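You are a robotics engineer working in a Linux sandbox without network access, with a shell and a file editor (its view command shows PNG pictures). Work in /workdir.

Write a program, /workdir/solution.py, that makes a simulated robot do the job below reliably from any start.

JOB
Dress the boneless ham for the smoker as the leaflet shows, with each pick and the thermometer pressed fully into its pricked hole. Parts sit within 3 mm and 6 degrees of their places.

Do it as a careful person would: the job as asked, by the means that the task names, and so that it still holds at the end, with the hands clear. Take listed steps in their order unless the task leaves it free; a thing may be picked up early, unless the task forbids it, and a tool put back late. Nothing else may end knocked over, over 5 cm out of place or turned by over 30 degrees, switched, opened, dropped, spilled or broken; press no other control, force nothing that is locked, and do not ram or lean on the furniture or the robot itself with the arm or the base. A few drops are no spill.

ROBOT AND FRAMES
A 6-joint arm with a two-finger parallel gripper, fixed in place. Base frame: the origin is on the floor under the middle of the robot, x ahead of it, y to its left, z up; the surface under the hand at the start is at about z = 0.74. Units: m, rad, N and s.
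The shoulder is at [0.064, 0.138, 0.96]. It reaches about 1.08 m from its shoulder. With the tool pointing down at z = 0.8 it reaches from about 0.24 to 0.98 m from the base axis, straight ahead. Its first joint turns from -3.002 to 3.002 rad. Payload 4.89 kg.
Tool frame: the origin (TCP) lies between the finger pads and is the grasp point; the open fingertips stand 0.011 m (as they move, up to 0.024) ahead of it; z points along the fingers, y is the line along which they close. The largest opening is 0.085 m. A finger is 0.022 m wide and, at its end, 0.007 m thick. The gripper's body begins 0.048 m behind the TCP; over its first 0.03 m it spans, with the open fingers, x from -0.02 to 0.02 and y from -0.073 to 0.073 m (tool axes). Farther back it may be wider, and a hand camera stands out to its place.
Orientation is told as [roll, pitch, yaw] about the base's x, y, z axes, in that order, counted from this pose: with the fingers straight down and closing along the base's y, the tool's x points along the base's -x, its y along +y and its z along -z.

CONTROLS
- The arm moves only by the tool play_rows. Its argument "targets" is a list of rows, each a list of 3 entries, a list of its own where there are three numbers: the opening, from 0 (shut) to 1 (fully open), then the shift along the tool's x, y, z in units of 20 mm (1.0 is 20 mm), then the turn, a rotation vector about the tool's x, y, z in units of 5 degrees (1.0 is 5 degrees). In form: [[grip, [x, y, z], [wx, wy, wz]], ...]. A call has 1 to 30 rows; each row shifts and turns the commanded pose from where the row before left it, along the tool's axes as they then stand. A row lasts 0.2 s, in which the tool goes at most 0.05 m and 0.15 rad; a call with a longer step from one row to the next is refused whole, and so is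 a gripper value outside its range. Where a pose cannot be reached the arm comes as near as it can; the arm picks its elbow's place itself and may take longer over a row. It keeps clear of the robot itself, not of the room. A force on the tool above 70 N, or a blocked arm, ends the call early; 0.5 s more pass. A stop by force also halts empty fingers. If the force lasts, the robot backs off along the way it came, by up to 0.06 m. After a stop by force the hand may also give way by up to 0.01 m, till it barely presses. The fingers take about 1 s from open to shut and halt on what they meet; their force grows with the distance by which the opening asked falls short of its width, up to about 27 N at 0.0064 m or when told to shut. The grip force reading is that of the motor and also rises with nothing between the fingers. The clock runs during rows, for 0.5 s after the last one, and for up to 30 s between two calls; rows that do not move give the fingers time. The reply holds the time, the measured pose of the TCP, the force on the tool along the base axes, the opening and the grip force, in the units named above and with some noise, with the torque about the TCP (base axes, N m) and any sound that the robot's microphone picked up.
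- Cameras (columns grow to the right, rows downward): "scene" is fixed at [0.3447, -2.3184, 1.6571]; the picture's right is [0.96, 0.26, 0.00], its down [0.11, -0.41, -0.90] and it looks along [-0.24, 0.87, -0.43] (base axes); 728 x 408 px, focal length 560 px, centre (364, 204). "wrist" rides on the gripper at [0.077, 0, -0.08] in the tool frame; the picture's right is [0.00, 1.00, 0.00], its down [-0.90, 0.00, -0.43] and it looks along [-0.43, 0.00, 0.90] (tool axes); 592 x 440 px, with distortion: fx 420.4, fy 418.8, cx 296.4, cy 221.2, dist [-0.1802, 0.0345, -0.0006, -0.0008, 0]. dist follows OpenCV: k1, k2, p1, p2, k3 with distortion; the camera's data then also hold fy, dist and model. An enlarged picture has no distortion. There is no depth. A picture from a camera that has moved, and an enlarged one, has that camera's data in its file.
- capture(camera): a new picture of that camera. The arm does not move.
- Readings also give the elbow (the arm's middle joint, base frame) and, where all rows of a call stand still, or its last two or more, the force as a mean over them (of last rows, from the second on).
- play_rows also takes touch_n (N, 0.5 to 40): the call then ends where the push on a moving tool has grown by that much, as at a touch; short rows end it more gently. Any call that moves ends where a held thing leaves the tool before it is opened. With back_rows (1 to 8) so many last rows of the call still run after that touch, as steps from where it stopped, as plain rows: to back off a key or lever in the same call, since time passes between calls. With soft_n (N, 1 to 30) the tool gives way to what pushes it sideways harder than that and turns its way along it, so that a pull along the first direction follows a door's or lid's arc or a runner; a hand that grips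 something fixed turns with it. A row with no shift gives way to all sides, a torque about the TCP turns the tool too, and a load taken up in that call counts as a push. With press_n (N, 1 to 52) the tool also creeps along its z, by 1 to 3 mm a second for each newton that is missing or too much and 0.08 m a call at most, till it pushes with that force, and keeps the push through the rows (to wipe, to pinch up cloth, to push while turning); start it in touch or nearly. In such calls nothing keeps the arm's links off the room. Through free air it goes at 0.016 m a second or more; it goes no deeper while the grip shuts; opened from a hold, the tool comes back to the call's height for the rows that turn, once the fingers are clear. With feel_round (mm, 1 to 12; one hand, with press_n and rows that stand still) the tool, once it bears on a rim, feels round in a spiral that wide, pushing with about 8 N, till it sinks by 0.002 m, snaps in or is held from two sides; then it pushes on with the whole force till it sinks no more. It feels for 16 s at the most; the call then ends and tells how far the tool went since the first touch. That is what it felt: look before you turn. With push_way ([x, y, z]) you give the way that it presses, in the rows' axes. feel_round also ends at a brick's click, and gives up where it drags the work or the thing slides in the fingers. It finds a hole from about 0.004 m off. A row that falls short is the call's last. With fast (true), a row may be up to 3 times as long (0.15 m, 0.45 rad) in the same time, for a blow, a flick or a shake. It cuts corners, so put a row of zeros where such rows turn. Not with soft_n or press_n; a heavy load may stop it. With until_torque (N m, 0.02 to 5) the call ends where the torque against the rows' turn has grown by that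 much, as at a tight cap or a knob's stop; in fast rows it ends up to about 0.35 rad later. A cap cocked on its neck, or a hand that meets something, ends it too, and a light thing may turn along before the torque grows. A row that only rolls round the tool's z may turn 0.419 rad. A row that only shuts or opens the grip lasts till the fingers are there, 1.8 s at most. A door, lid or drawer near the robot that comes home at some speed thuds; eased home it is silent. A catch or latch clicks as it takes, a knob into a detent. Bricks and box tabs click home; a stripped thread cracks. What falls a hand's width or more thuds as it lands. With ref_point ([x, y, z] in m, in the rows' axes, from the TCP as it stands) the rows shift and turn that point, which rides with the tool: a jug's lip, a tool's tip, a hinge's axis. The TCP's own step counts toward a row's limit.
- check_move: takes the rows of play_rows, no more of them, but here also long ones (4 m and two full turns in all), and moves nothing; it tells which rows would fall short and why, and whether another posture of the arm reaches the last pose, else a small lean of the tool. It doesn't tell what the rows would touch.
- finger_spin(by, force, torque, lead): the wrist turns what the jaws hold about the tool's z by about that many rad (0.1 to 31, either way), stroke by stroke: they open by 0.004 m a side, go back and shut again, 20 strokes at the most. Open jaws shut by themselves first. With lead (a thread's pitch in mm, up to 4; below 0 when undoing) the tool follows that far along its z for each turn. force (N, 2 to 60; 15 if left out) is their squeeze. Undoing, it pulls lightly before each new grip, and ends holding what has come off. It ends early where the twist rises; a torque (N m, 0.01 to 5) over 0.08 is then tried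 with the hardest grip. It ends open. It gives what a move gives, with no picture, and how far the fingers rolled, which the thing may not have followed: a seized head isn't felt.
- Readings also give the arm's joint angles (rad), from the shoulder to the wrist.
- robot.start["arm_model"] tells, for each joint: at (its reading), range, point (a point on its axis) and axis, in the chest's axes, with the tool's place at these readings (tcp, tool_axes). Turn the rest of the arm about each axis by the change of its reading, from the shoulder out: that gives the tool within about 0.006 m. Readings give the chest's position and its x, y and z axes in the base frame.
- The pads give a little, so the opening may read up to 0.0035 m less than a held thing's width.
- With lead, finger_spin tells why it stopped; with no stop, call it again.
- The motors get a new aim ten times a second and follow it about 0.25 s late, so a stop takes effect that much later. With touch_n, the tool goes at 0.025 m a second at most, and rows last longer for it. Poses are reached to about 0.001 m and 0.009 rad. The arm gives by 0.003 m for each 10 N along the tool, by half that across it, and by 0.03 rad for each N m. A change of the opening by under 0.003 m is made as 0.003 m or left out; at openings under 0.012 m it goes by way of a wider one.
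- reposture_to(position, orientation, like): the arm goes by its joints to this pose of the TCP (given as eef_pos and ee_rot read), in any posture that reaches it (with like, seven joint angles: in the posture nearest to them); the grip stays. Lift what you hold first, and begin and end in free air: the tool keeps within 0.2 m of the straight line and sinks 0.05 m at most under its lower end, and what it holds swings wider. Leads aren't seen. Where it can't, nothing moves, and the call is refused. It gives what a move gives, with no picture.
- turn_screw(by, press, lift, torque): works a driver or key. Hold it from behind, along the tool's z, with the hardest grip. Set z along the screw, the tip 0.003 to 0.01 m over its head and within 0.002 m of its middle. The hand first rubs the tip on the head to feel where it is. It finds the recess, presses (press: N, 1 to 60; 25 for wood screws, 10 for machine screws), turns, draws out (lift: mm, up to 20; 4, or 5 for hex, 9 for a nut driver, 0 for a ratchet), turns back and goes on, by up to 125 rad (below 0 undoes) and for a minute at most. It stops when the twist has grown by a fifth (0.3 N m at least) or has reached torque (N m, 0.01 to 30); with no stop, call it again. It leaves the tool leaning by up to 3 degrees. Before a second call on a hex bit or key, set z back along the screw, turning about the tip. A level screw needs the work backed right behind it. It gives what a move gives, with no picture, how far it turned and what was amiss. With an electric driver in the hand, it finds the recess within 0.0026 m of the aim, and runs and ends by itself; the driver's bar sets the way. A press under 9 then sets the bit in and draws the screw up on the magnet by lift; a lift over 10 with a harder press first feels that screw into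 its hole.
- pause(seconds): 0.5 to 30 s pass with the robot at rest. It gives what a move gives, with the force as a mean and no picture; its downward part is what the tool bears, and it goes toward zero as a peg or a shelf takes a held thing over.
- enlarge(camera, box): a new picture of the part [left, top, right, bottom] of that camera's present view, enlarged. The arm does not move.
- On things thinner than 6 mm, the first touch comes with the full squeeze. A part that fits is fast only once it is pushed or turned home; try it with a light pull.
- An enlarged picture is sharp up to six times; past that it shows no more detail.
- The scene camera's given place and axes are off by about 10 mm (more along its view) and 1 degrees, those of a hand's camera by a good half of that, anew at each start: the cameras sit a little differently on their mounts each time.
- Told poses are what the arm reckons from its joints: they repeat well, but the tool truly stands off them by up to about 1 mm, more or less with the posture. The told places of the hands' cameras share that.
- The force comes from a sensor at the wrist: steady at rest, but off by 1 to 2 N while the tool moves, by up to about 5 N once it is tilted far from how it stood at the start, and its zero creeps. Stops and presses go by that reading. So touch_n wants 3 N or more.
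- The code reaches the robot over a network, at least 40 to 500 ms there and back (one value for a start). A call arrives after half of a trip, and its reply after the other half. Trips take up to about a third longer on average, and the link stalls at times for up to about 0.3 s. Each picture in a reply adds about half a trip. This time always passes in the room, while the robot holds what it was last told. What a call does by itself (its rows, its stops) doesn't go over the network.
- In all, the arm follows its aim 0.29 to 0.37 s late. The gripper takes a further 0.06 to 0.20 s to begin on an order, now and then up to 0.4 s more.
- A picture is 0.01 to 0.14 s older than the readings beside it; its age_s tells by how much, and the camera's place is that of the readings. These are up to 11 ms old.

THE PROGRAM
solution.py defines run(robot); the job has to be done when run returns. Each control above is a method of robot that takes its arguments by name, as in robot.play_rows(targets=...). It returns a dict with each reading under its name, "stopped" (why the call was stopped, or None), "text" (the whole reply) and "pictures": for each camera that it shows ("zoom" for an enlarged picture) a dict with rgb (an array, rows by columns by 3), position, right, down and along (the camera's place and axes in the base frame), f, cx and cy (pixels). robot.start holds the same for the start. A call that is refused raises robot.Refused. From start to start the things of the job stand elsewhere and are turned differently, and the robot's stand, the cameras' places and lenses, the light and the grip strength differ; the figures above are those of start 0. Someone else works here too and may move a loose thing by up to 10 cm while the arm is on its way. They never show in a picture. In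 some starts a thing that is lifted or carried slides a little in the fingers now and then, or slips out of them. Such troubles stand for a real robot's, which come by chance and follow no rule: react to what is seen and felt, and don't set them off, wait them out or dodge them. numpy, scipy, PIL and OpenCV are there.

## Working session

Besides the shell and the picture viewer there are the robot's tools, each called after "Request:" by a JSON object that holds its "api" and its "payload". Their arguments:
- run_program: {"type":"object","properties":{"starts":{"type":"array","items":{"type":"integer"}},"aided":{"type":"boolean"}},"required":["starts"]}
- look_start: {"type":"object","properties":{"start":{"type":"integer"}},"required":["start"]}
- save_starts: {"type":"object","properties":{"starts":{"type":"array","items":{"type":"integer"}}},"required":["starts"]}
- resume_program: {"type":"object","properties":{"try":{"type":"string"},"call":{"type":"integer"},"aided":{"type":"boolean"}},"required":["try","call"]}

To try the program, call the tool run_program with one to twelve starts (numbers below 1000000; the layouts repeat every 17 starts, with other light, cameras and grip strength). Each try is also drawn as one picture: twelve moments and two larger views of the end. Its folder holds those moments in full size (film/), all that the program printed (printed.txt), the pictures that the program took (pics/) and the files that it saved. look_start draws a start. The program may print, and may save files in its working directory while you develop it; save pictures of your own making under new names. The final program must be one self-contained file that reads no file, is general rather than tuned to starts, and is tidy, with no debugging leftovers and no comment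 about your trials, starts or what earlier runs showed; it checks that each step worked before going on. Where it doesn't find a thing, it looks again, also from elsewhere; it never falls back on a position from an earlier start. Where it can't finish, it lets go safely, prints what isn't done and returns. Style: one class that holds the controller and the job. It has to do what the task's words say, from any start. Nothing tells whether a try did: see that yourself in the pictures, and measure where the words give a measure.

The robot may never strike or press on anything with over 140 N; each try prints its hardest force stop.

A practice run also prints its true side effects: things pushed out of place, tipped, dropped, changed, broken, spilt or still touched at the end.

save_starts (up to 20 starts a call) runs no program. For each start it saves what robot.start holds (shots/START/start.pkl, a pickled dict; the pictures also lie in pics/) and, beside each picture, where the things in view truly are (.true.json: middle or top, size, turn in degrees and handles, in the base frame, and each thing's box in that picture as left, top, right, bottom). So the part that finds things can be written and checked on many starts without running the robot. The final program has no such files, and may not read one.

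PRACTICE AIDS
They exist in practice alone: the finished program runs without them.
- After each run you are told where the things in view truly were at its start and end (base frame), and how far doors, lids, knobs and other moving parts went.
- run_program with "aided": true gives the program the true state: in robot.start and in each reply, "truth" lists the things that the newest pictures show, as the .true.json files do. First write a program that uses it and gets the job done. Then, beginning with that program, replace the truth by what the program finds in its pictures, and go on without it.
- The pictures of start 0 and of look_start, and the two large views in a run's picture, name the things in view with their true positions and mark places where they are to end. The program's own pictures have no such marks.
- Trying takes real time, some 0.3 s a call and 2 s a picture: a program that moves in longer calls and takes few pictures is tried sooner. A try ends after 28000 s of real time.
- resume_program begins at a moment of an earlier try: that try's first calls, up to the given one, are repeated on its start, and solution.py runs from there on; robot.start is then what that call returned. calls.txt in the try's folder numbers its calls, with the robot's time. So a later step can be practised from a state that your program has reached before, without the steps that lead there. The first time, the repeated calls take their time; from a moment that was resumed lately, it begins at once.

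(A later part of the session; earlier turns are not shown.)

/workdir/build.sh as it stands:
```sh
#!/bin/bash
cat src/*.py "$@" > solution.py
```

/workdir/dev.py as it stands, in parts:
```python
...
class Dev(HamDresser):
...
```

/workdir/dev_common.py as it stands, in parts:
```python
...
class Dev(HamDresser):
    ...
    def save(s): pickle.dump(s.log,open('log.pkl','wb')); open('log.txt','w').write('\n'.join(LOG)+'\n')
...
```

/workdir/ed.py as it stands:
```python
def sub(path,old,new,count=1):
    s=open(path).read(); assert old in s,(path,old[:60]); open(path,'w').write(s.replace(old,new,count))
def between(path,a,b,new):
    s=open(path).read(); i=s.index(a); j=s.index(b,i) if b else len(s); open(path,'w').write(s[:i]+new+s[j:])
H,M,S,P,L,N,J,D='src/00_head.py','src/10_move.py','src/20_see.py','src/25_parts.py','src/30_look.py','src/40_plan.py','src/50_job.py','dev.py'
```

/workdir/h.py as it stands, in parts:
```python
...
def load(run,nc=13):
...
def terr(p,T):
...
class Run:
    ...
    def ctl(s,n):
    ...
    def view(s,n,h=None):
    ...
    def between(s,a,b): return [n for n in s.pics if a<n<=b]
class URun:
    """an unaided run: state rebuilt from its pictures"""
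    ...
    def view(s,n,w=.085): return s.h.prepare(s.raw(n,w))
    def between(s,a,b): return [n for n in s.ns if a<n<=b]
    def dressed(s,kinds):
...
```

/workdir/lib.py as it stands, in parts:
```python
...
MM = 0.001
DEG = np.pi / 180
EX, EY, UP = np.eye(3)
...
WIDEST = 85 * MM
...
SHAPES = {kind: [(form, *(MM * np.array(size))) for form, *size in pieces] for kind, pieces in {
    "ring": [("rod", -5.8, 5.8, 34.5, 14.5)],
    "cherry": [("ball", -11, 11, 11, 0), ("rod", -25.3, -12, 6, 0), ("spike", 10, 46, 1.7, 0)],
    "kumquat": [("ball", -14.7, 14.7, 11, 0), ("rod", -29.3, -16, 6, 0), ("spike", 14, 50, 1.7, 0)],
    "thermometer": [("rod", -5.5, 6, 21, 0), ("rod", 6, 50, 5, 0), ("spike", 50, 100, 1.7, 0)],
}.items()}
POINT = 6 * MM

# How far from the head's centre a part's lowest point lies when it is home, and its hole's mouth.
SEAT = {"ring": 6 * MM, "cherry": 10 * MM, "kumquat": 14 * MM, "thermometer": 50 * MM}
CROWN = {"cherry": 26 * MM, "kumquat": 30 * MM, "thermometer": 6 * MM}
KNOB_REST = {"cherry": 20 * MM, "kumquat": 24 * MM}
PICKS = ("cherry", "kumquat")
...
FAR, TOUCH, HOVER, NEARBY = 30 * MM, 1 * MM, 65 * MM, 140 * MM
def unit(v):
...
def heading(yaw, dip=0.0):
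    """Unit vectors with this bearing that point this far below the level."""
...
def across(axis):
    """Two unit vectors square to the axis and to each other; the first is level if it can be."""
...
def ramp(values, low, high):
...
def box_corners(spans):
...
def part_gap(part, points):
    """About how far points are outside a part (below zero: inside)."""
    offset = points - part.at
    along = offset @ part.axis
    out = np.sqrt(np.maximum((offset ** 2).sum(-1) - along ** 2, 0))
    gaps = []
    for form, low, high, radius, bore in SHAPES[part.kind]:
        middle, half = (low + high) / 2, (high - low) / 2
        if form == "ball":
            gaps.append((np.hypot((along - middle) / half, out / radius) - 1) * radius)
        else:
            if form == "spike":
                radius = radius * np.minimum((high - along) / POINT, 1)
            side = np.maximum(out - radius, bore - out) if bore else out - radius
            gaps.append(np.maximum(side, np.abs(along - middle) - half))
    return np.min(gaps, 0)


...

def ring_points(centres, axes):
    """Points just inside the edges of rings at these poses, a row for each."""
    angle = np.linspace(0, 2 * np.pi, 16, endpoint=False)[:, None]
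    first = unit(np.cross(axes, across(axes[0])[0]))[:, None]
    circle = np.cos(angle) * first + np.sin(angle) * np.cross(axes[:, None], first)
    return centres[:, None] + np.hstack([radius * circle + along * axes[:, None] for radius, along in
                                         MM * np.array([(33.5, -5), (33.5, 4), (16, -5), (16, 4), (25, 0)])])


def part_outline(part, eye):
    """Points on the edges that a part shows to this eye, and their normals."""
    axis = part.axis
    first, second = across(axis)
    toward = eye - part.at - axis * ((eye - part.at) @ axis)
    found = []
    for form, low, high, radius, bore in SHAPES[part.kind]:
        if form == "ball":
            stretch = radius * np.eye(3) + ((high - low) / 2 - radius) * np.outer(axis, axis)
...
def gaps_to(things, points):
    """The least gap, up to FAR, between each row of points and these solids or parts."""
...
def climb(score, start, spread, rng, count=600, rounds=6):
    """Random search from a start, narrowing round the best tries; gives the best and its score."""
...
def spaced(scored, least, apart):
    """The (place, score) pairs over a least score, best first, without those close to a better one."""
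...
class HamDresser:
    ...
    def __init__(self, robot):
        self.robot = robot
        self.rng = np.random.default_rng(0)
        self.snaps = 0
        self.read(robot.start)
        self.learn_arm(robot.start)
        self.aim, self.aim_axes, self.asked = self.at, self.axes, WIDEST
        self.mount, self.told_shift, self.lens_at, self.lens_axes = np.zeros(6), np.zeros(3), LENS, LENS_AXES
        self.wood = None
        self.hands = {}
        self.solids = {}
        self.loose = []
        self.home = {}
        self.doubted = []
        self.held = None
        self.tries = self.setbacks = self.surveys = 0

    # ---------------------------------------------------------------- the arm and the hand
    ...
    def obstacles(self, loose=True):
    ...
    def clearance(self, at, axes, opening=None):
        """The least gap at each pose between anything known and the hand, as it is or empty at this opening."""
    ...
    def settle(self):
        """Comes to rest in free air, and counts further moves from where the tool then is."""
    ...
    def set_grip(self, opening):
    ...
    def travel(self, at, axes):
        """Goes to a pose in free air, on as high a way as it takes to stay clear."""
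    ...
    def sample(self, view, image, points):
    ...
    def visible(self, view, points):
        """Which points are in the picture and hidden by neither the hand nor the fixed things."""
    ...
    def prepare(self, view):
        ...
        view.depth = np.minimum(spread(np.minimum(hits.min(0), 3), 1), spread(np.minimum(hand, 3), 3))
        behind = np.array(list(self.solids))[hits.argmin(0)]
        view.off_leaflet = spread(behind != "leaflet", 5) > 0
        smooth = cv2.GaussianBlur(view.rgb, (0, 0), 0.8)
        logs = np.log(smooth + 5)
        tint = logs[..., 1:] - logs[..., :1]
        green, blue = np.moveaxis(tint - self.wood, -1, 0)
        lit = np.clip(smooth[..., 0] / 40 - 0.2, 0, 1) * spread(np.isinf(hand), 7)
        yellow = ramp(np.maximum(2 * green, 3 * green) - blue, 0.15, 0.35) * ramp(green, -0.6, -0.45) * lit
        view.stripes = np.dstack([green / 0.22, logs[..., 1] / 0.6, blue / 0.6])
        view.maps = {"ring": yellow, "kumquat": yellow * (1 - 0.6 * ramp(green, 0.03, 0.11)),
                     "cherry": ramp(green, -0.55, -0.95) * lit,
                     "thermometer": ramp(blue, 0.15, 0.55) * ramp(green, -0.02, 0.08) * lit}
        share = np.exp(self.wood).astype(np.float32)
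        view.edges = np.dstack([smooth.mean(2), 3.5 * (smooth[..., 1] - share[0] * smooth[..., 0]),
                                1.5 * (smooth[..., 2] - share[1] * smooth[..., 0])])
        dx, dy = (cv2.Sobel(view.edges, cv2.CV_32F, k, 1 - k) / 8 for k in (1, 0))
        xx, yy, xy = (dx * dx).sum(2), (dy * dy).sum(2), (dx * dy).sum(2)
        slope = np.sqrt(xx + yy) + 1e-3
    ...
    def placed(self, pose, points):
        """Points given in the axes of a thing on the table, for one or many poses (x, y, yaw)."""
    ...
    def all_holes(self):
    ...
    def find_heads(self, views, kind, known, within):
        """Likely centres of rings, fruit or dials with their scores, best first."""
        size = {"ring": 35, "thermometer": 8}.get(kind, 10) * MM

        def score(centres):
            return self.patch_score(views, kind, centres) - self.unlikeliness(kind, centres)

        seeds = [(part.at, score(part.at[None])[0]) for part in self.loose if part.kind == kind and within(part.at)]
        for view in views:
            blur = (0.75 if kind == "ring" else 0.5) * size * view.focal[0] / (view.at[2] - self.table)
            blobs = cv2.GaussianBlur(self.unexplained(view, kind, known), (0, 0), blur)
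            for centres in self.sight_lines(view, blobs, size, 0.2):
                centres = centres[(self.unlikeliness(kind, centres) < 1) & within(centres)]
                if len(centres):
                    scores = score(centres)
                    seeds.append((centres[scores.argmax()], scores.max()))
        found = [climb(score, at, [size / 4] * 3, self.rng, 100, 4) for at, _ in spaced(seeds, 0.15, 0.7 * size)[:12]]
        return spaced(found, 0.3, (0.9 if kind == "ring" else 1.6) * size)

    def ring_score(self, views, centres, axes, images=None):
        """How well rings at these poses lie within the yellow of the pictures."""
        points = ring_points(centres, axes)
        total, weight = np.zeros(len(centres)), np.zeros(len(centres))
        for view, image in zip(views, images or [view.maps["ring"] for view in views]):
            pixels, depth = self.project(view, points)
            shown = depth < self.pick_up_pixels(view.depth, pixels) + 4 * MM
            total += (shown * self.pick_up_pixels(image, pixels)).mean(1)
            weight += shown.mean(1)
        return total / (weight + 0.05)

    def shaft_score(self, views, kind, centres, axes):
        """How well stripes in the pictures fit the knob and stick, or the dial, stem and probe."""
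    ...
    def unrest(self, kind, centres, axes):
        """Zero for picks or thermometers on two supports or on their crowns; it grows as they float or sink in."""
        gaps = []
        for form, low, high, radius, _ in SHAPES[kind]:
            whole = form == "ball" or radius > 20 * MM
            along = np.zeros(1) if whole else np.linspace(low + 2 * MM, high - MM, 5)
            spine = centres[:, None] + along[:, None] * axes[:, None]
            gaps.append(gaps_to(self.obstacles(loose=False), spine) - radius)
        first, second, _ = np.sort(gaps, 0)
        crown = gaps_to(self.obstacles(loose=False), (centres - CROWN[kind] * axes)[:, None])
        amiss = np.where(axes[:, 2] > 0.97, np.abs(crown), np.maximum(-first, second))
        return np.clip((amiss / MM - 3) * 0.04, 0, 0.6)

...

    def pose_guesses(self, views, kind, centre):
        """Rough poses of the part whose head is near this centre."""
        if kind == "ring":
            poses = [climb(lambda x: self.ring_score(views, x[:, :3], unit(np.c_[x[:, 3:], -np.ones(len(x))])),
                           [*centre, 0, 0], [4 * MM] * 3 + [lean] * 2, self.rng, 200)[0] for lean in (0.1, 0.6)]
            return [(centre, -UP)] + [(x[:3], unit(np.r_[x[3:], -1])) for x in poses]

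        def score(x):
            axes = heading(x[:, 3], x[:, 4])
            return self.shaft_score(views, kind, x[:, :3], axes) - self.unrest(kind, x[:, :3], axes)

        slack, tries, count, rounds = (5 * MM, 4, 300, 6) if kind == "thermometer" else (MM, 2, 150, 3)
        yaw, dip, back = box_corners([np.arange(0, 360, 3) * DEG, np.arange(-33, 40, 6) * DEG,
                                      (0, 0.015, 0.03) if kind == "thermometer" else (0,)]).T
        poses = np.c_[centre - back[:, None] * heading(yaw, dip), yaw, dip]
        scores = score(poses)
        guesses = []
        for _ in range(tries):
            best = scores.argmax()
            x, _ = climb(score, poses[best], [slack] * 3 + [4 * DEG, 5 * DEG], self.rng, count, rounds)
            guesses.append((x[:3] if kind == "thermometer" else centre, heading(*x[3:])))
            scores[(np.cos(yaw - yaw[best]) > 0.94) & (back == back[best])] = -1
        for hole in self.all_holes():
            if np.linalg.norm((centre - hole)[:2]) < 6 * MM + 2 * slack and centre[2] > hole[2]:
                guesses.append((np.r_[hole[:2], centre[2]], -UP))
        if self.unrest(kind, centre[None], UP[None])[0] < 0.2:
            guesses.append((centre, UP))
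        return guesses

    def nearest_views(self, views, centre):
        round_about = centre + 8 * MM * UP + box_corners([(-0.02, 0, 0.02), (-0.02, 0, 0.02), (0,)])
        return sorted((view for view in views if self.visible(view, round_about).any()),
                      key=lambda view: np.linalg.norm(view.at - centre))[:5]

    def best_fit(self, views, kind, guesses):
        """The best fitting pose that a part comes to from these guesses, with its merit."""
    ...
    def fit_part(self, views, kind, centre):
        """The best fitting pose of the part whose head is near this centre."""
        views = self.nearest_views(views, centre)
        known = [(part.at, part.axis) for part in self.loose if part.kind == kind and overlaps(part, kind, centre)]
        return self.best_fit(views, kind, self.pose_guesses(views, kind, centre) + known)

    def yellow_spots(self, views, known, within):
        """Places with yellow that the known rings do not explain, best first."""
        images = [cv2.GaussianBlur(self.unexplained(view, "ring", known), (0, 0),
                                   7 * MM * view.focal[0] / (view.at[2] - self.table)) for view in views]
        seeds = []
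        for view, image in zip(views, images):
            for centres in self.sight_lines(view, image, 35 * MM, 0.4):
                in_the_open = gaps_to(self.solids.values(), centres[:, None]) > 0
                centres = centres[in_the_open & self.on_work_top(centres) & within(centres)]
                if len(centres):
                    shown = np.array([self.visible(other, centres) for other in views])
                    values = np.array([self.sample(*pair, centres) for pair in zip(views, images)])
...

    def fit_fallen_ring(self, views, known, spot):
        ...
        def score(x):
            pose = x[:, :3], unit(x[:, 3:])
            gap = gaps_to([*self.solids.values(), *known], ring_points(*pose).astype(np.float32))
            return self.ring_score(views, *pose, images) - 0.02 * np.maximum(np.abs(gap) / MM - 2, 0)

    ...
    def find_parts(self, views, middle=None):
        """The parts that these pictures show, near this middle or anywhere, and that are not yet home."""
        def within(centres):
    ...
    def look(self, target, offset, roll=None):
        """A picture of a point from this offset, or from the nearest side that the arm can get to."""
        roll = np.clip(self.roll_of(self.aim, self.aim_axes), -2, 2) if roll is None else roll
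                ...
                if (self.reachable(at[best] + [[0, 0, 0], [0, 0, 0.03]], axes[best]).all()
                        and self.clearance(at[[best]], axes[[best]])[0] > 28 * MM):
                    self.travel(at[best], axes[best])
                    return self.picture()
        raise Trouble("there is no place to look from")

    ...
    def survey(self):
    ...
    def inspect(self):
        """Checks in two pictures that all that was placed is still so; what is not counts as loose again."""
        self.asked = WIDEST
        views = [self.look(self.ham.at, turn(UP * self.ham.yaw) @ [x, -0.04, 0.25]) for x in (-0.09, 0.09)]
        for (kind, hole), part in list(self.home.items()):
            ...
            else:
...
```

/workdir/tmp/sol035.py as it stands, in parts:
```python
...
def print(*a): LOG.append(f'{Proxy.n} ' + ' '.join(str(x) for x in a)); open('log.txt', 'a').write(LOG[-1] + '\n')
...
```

View /workdir/tmp/b.png

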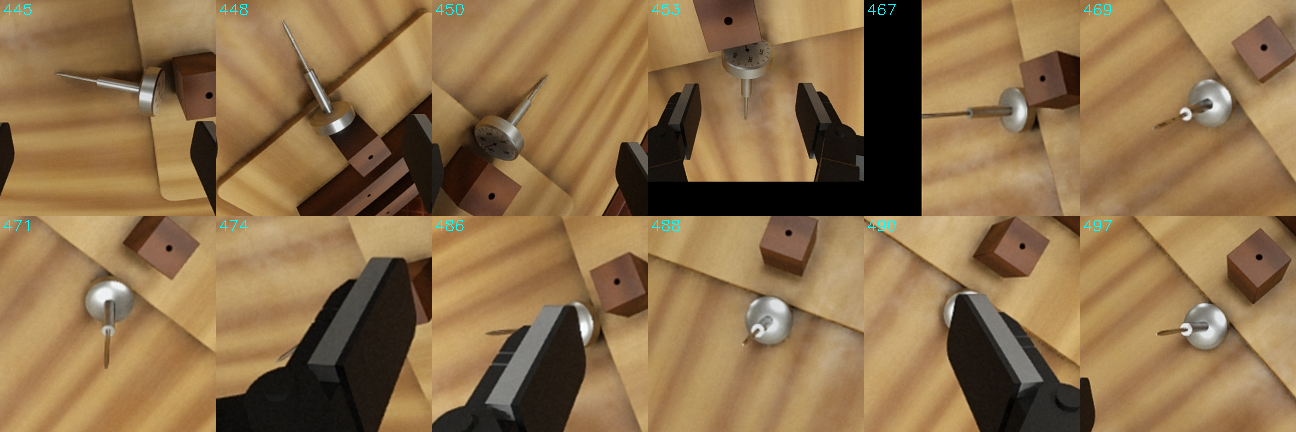

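View /workdir/tmp/a.png

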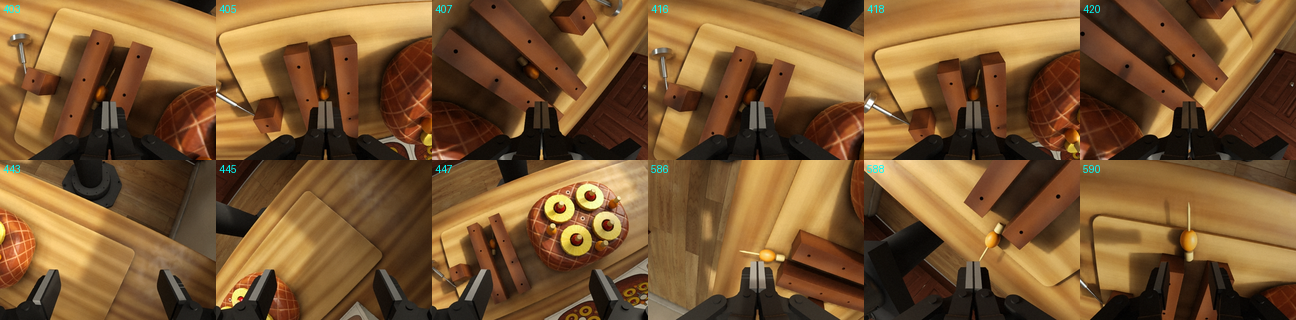

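```bash
cd /workdir; export OMP_NUM_THREADS=1; cat > e1.py <<'E'
from ed import *
between(H,'def ring_points(','def part_outline(','''def circles(centres, axes, sizes):
    """Points on circles round these axes, a row for each; a size is a radius and a place on the axis."""
    angle = np.linspace(0, 2 * np.pi, 16, endpoint=False)[:, None]
    first = unit(np.cross(axes, across(axes[0])[0]))[:, None]
    circle = np.cos(angle) * first + np.sin(angle) * np.cross(axes[:, None], first)
    points = np.hstack([radius * circle + along * axes[:, None] for radius, along in sizes])
    return (centres[:, None] + points).astype(np.float32)


''')
sub(H,'''POINT = 6 * MM
''','''POINT = 6 * MM
RING_CIRCLES = np.array([(33.5, -5), (33.5, 4), (16, -5), (16, 4), (25, 0)]) * MM

# The dips of a pick or the thermometer that lies, and of one that leans steeply or stands on its crown.
LYING, STEEP = np.arange(-33, 40, 6) * DEG, np.r_[-87:-35:6, 45:80:6] * DEG
''')
sub(P,'points = ring_points(centres, axes)','points = circles(centres, axes, RING_CIRCLES)')
sub(P,'ring_points(*pose).astype(np.float32))','circles(*pose, RING_CIRCLES))')
between(P,'''        gaps = []
        for form, low''','''        return np.clip((amiss''','''        fixed, gaps = self.obstacles(loose=False), []
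        for form, low, high, radius, _ in SHAPES[kind]:
            if radius > 20 * MM:
                gaps.append(gaps_to(fixed, circles(centres, axes, [(radius, low), (radius, high)])))
            else:
                along = np.zeros(1) if form == "ball" else np.linspace(low + 2 * MM, high - MM, 5)
                gaps.append(gaps_to(fixed, centres[:, None] + along[:, None] * axes[:, None]) - radius)
        first, second, _ = np.sort(gaps, 0)
        amiss = np.where(axes[:, 2] > 0.85, np.abs(first), np.maximum(-first, second))
''')
between(P,'''    def pose_guesses(''','''    def nearest_views(''','''    def ring_guesses(self, views, centre):
        """Rough poses of a ring that lies near this centre."""
        poses = [climb(lambda x: self.ring_score(views, x[:, :3], unit(np.c_[x[:, 3:], -np.ones(len(x))])),
                       [*centre, 0, 0], [4 * MM] * 3 + [lean] * 2, self.rng, 200)[0] for lean in (0.1, 0.6)]
        return [(centre, -UP)] + [(x[:3], unit(np.r_[x[3:], -1])) for x in poses]

    def shaft_guesses(self, views, kind, centre, dips):
        """Rough poses, with about these dips, of a pick or the thermometer whose head is near this centre."""
        def score(x):
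            axes = heading(x[:, 3], x[:, 4])
            return self.shaft_score(views, kind, x[:, :3], axes) - self.unrest(kind, x[:, :3], axes)

        slack, tries, count, rounds = (5 * MM, 4, 300, 6) if kind == "thermometer" else (MM, 2, 150, 3)
        backs = (0, 0.015, 0.03) if kind == "thermometer" and dips is LYING else (0,)
        yaw, dip, back = box_corners([np.arange(0, 360, 3) * DEG, dips, backs]).T
        poses = np.c_[centre - back[:, None] * heading(yaw, dip), yaw, dip]
        scores = score(poses)
        guesses = []
        for _ in range(tries):
            best = scores.argmax()
            x, _ = climb(score, poses[best], [slack] * 3 + [4 * DEG, 5 * DEG], self.rng, count, rounds)
            guesses.append((x[:3] if kind == "thermometer" else centre, heading(*x[3:])))
            scores[(np.cos(yaw - yaw[best]) > 0.94) & (back == back[best])] = -1
        return guesses

''')
between(P,'''        return self.best_fit(views, kind, self.pose_guesses''','''    def yellow_spots(''','''        if kind == "ring":
            return self.best_fit(views, kind, self.ring_guesses(views, centre) + known)
        upright = [(np.r_[hole[:2], centre[2]], -UP) for hole in self.all_holes() if centre[2] > hole[2]
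                   and np.linalg.norm((centre - hole)[:2]) < (8 if kind in PICKS else 16) * MM]
        fits = [self.best_fit(views, kind, self.shaft_guesses(views, kind, centre, LYING) + upright + known)]
        if fits[0].merit < 1.3:
            fits.append(self.best_fit(views, kind, self.shaft_guesses(views, kind, centre, STEEP) + [(centre, UP)]))
        return max(fits, key=lambda part: part.merit)

''')
sub(L,'''                        and self.clearance(at[[best]], axes[[best]])[0] > 28 * MM):
                    self.travel(at[best], axes[best])
''','''                        and self.clearance(at[[best]], axes[[best]], WIDEST)[0] > 28 * MM):
                    self.travel(at[best], axes[best])
                    if self.asked < WIDEST:
                        self.set_grip(WIDEST)
''')
sub(L,'''"""A picture of a point from this offset, or from the nearest side that the arm can get to."""''','''"""A picture past the open jaws of a point from this offset, or from the nearest side within reach."""''')
sub(L,'''        self.asked = WIDEST
        views = [self.look(self.ham''','''        views = [self.look(self.ham''')
sub(J,'''        self.held = None
        self.asked = WIDEST
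        self.survey()''','''        self.held = None
        self.survey()''')
E
python e1.py; cat > t44.py <<'E'
from h import *
def show(P): return [(p.kind[:2],p.at*1000,p.axis*10,round(float(p.merit),2),round(p.match,2)) for p in P]
if sys.argv[1]=='a':
  for run,a in (('042_start48',460),('038_start35',430)):
    r=URun(run); h=r.h; r.dressed(('ring','cherry','kumquat')); ns=r.between(a,600)
    for g in ([ns[:8],ns[8:16],ns[16:19],ns[19:27],ns[27:35],ns[35:43]] if a==460 else [ns[:8],ns[8:16]]):
        V=[r.view(n) for n in g]; t=time.process_time(); P=h.find_parts(V); print(g[0],show(P),round(time.process_time()-t))
else:
    r=URun('042_start42'); h=r.h; r.dressed(('ring','cherry'))
    for i in (5,6,7): h.home['kumquat',i]=Record(kind='kumquat',at=h.holes[i]+SEAT['kumquat']*UP,axis=-UP)
    c=np.array([.535,.25,.764]); print([t for t in json.load(open('shots/42/pics/000_scene.true.json'))] if 0 else '')
    for g,w in (((403,405,407),0),((416,418,420),0),(r.between(420,440),.085),(r.between(440,458),.085),((460,462,464),.085),((503,505,507),.085)):
        V=[r.view(n,w) for n in g]; within=lambda x: np.linalg.norm(x-c,axis=-1)<NEARBY
        H=h.find_heads(V,'kumquat',list(h.home.values()),within)
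        print(g[0],[(a*1000,round(s,2),show([h.fit_part(V,'kumquat',a)])[0][2:]) for a,s in H[:2]])
        if g[0] in(460,): Image.fromarray(np.vstack([np.hstack([cv2.resize(x,(430,320)) for x in row]) for row in ([v.keep for v in V],[np.dstack([(v.maps['kumquat']*255).astype(np.uint8)]*3) for v in V])])).save('tmp/a.png')
E
python t44.py a > tmp/o1.txt 2>&1 & python t44.py b > tmp/o2.txt 2>&1; wait; cat tmp/o1.txt tmp/o2.txt
```

```text
461 [('th', array([639.6, 179.5, 751.6]), array([ 2.3, -2.3,  9.4]), 1.3, 0.47)] 23
480 [('th', array([639.6, 179.5, 750.9]), array([ 2.3, -2.3,  9.5]), 1.32, 0.48)] 40
497 [('th', array([639.9, 179.3, 751.7]), array([ 2.3, -2.3,  9.5]), 1.36, 0.51)] 7
505 [('th', array([639.8, 179. , 751.4]), array([ 2.3, -2.2,  9.5]), 1.28, 0.45)] 31
524 [('th', array([639.5, 179.5, 751.7]), array([ 2.4, -2.3,  9.4]), 1.24, 0.43)] 29
542 [('th', array([639.8, 179.6, 751.2]), array([ 2.3, -2.3,  9.5]), 1.28, 0.46)] 33
432 [('th', array([242.5, 586.7, 757.7]), array([-0., -0., 10.]), 1.27, 0.46)] 21
451 [('th', array([242.4, 586.5, 758.4]), array([-0.,  0., 10.]), 1.29, 0.48)] 23

403 [(array([532.7, 243.4, 765. ]), 0.44, (array([-8.1, -5.7,  1.7]), 1.31, 0.46)), (array([533.1, 241.7, 784.2]), 0.33, (array([-6.7, -5.4, -5.1]), 0.75, 0.31))]
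416 []
424 [(array([512.5, 231. , 763.4]), 0.32, (array([-8.9, -4.5,  0.7]), 1.18, 0.43))]
443 [(array([512.3, 229.6, 764. ]), 0.33, (array([-8.9, -4.5,  0.7]), 1.21, 0.45))]
460 []
503 []
```

View /workdir/tmp/a.png

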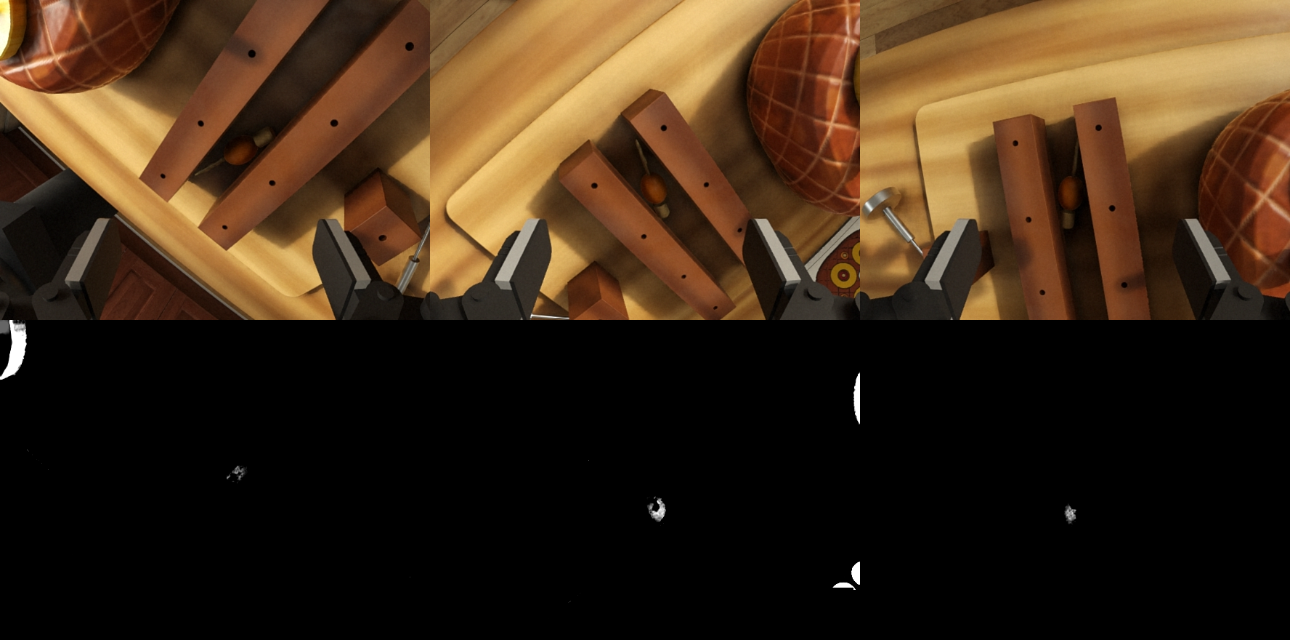

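```bash
cd /workdir; export OMP_NUM_THREADS=1; cat > t45.py <<'E'
from h import *
np.set_printoptions(precision=2)
r=URun('042_start42'); h=r.h; c=np.array([.5124,.230,.764]); print(h.wood)
rng=np.random.default_rng(0)
def stats(v,P):
    sm=cv2.GaussianBlur(v.keep.astype(np.float32),(0,0),.8); col=h.sample(v,sm,P); out=[np.median(col,0)]
    for off in (5,2):
        l=np.log(col+off); t=l[:,1:]-l[:,:1]-h.wood; out+=[np.median(t,0),np.percentile(2*t[:,0]-t[:,1],[10,50,90])]
    return out
for n in (460,462,464,503):
    v=r.view(n); print(n,'kq',*stats(v,c+rng.uniform(-5,5,(60,3))*MM))
for name,P in (('racktop',[[195,y,52] for y in range(-100,100,3)]),('gap',[[228,y,12] for y in range(0,100,3)]),('rackside',[[244,y,z] for y in range(0,100,3) for z in(20,40)]),('rackside2',[[211,y,z] for y in range(0,100,3) for z in(20,40)])):
    for n in (460,462,464):
        v=r.view(n); Q=h.placed(h.board,np.array(P)*MM); Q=Q[h.visible(v,Q+0)]
        if len(Q)>5: print(n,name,*stats(v,Q))
E
python t45.py
```

```text
[-0.26 -0.87]
460 kq [65.29 26.37  2.44] [-0.52 -1.21] [-0.33  0.16  0.33] [-0.59 -1.57] [0.02 0.42 0.7 ]
462 kq [97.89 44.25  8.72] [-0.45 -1.05] [0.   0.14 0.39] [-0.49 -1.26] [0.09 0.28 0.65]
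464 kq [70.73 30.75  3.48] [-0.51 -1.23] [-0.05  0.23  0.45] [-0.56 -1.63] [0.18 0.52 0.75]
503 kq [77.41 33.52  4.42] [-0.5  -1.13] [-0.06  0.14  0.4 ] [-0.55 -1.53] [0.14 0.38 0.69]
460 racktop [125.15  72.27  43.63] [-0.26 -0.12] [-0.51 -0.42 -0.39] [-0.28 -0.16] [-0.49 -0.41 -0.38]
462 racktop [124.21  65.67  35.42] [-0.31 -0.24] [-0.46 -0.38 -0.33] [-0.33 -0.29] [-0.43 -0.37 -0.31]
464 racktop [109.26  57.28  29.6 ] [-0.34 -0.3 ] [-0.57 -0.37 -0.33] [-0.37 -0.37] [-0.55 -0.35 -0.31]
460 gap [49.72 34.99 23.97] [-0.06  0.24] [-0.39 -0.35 -0.29] [-0.08  0.19] [-0.39 -0.34 -0.28]
462 gap [55.36 32.89 15.16] [-0.2  -0.22] [-0.25 -0.18 -0.12] [-0.23 -0.33] [-0.21 -0.13 -0.06]
464 gap [35.2  18.51  6.3 ] [-0.27 -0.36] [-0.25 -0.19 -0.1 ] [-0.34 -0.59] [-0.16 -0.07  0.05]
460 rackside [44.88 23.92 11.28] [-0.31 -0.26] [-0.39 -0.34 -0.29] [-0.37 -0.44] [-0.35 -0.29 -0.22]
462 rackside [67.78 35.94 16.74] [-0.3  -0.29] [-0.34 -0.3  -0.24] [-0.34 -0.41] [-0.3  -0.25 -0.19]
464 rackside [31.04 14.36  5.61] [-0.41 -0.49] [-0.43 -0.38 -0.26] [-0.49 -0.68] [-0.39 -0.3  -0.12]
462 rackside2 [58.29 32.37 15.27] [-0.31 -0.41] [-0.28 -0.26 -0.16] [-0.34 -0.55] [-0.25 -0.21 -0.08]
```

```bash
cd /workdir; export OMP_NUM_THREADS=1; cat > e1.py <<'E'
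from ed import *
between(S,'        yellow = ramp(','        view.stripes','''        chroma = np.maximum(2 * green, 3 * green) - blue
        yellow = ramp(chroma, 0.15, 0.35) * ramp(green, -0.6, -0.45) * lit
        deep_orange = ramp(chroma, -0.05, 0.15) * ramp(np.abs(green + 0.55), 0.25, 0.15) * lit
''')
sub(S,'''"kumquat": yellow * (1 - 0.6 * ramp(green, 0.03, 0.11)),''','''"kumquat": np.maximum(yellow * (1 - 0.6 * ramp(green, 0.03, 0.11)), deep_orange),''')
sub(P,'''        seeds = [(part.at, score(part.at[None])[0]) for part in self.loose if part.kind == kind and within(part.at)]
''','''        last_seen = [part.at for part in self.loose if part.kind == kind and within(part.at)]
        seeds = [(at, score(at[None])[0]) for at in last_seen]
''')
sub(P,'''        return spaced(found, 0.3, (0.9 if kind == "ring" else 1.6) * size)
''','''        found = [head for head in found if head[1] > 0.25] + [(at, 0.0) for at in last_seen]
        return spaced(found, -1, (0.9 if kind == "ring" else 1.6) * size)
''')
E
python e1.py; cat > t46.py <<'E'
# regression: first look of aided runs
from h import *
for name in sys.argv[1:]:
    r=Run(name); h=r.ctl(40); h.loose=[]; h.home={}; ns=list(r.pics); n0=min(r.states); ns=[n for n in ns if n<=n0][-12:]
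    V=[r.view(n) for n in ns]; T=[t for v in V for t in v.truth]; t=time.process_time(); P=h.find_parts(V)
    print(name,f'{time.process_time()-t:.0f}s',''.join(p.kind[0] for p in P),'minM %.2f'%min(p.merit for p in P),'maxerr %.1f'%max(np.linalg.norm(terr(p,T)[0]) for p in P),flush=True)
E
(python t44.py b; python t46.py 035_start{14,17,19,20}) > tmp/o1.txt 2>&1 & python t46.py 035_start{22,24,26,29,30,33} > tmp/o2.txt 2>&1; wait; cat tmp/o1.txt tmp/o2.txt; awk 'length>120' src/*
```

```text
403 [(array([533.1, 242.9, 765.6]), 0.81, (array([-8.1, -5.7,  1.7]), 1.31, 0.46))]
416 [(array([513.1, 230. , 761.8]), 0.68, (array([-8.9, -4.5,  0.4]), 1.4, 0.5))]
424 [(array([512.8, 229.5, 766.3]), 0.67, (array([-9. , -4.3, -0. ]), 1.17, 0.43))]
443 [(array([512.6, 229.5, 763.1]), 0.74, (array([-8.9, -4.6,  0.9]), 1.22, 0.45))]
460 [(array([513.2, 228.3, 764.6]), 0.67, (array([-8.9, -4.5,  0.6]), 1.3, 0.47))]
503 [(array([513. , 229.9, 764.1]), 0.66, (array([-8.9, -4.6,  0.7]), 1.26, 0.45))]
035_start14 21s rrrrcccckkkkt minM 1.64 maxerr 3.0
035_start17 18s rrrrcccckkkkt minM 1.51 maxerr 1.6
035_start19 11s rrrrcccckkkkt minM 1.82 maxerr 1.8
035_start20 12s rrrrcccckkkkt minM 1.70 maxerr 2.0
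035_start22 17s rrrrcccckkkkt minM 1.56 maxerr 1.9
035_start24 15s rrrrcccckkkkt minM 1.61 maxerr 2.0
035_start26 14s rrrrcccckkkkt minM 1.63 maxerr 2.0
035_start29 17s rrrrcccckkkkt minM 1.62 maxerr 2.5
035_start30 32s rrrrcccckkkkt minM 1.61 maxerr 1.4
035_start33 13s rrrrcccckkkkt minM 1.73 maxerr 1.6
```

```bash
cd /workdir; export OMP_NUM_THREADS=1; cat > mkres.py <<'E'
# mkres.py RUN kinds : dev tail that takes over the calibration of an unaided run
from h import *
import base64
r=URun(sys.argv[1]); h=r.h; r.dressed(sys.argv[2].split(','))
st={k:v for k,v in vars(h).items() if k not in('robot','hands','rng','at','axes','aim','aim_axes','opening','force','squeeze','stopped','asked')}
open('xres.py','w').write(f'''import base64
STATE=pickle.loads(base64.b64decode("{base64.b64encode(pickle.dumps(st)).decode()}"))
def fwp(s):
    vars(s).update(STATE); s.settle(); s.survey()
Dev.find_work_place=fwp
Dev.learn_arm=lambda s,st: None
MAXT=4
''')
E
python mkres.py 042_start48 ring,cherry,kumquat; ./build.sh dev.py xres.py; grep -n pause runs/042_start48/calls.txt | head -4; sed -n '385,403p' runs/042_start48/calls.txt | awk '{printf "%s:%.1f:%s ",$1,$2,substr($4,1,2)}'
```

```text
226:226 535.2 s pause
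411:411 973.2 s pause
429:429 1014.4 s pause
453:453 1070.1 s pause
385:918.5:ca 386:920.2:pl 387:922.9:pl 388:923.0:ca 389:926.1:pl 390:927.2:pl 391:928.7:pl 392:931.2:pl 393:933.5:pl 394:936.1:pl 395:936.1:ca 396:939.1:pl 397:939.1:ca 398:944.1:pl 399:944.2:ca 400:947.8:pl 401:947.8:ca 402:951.8:pl 403:951.9:ca 
```

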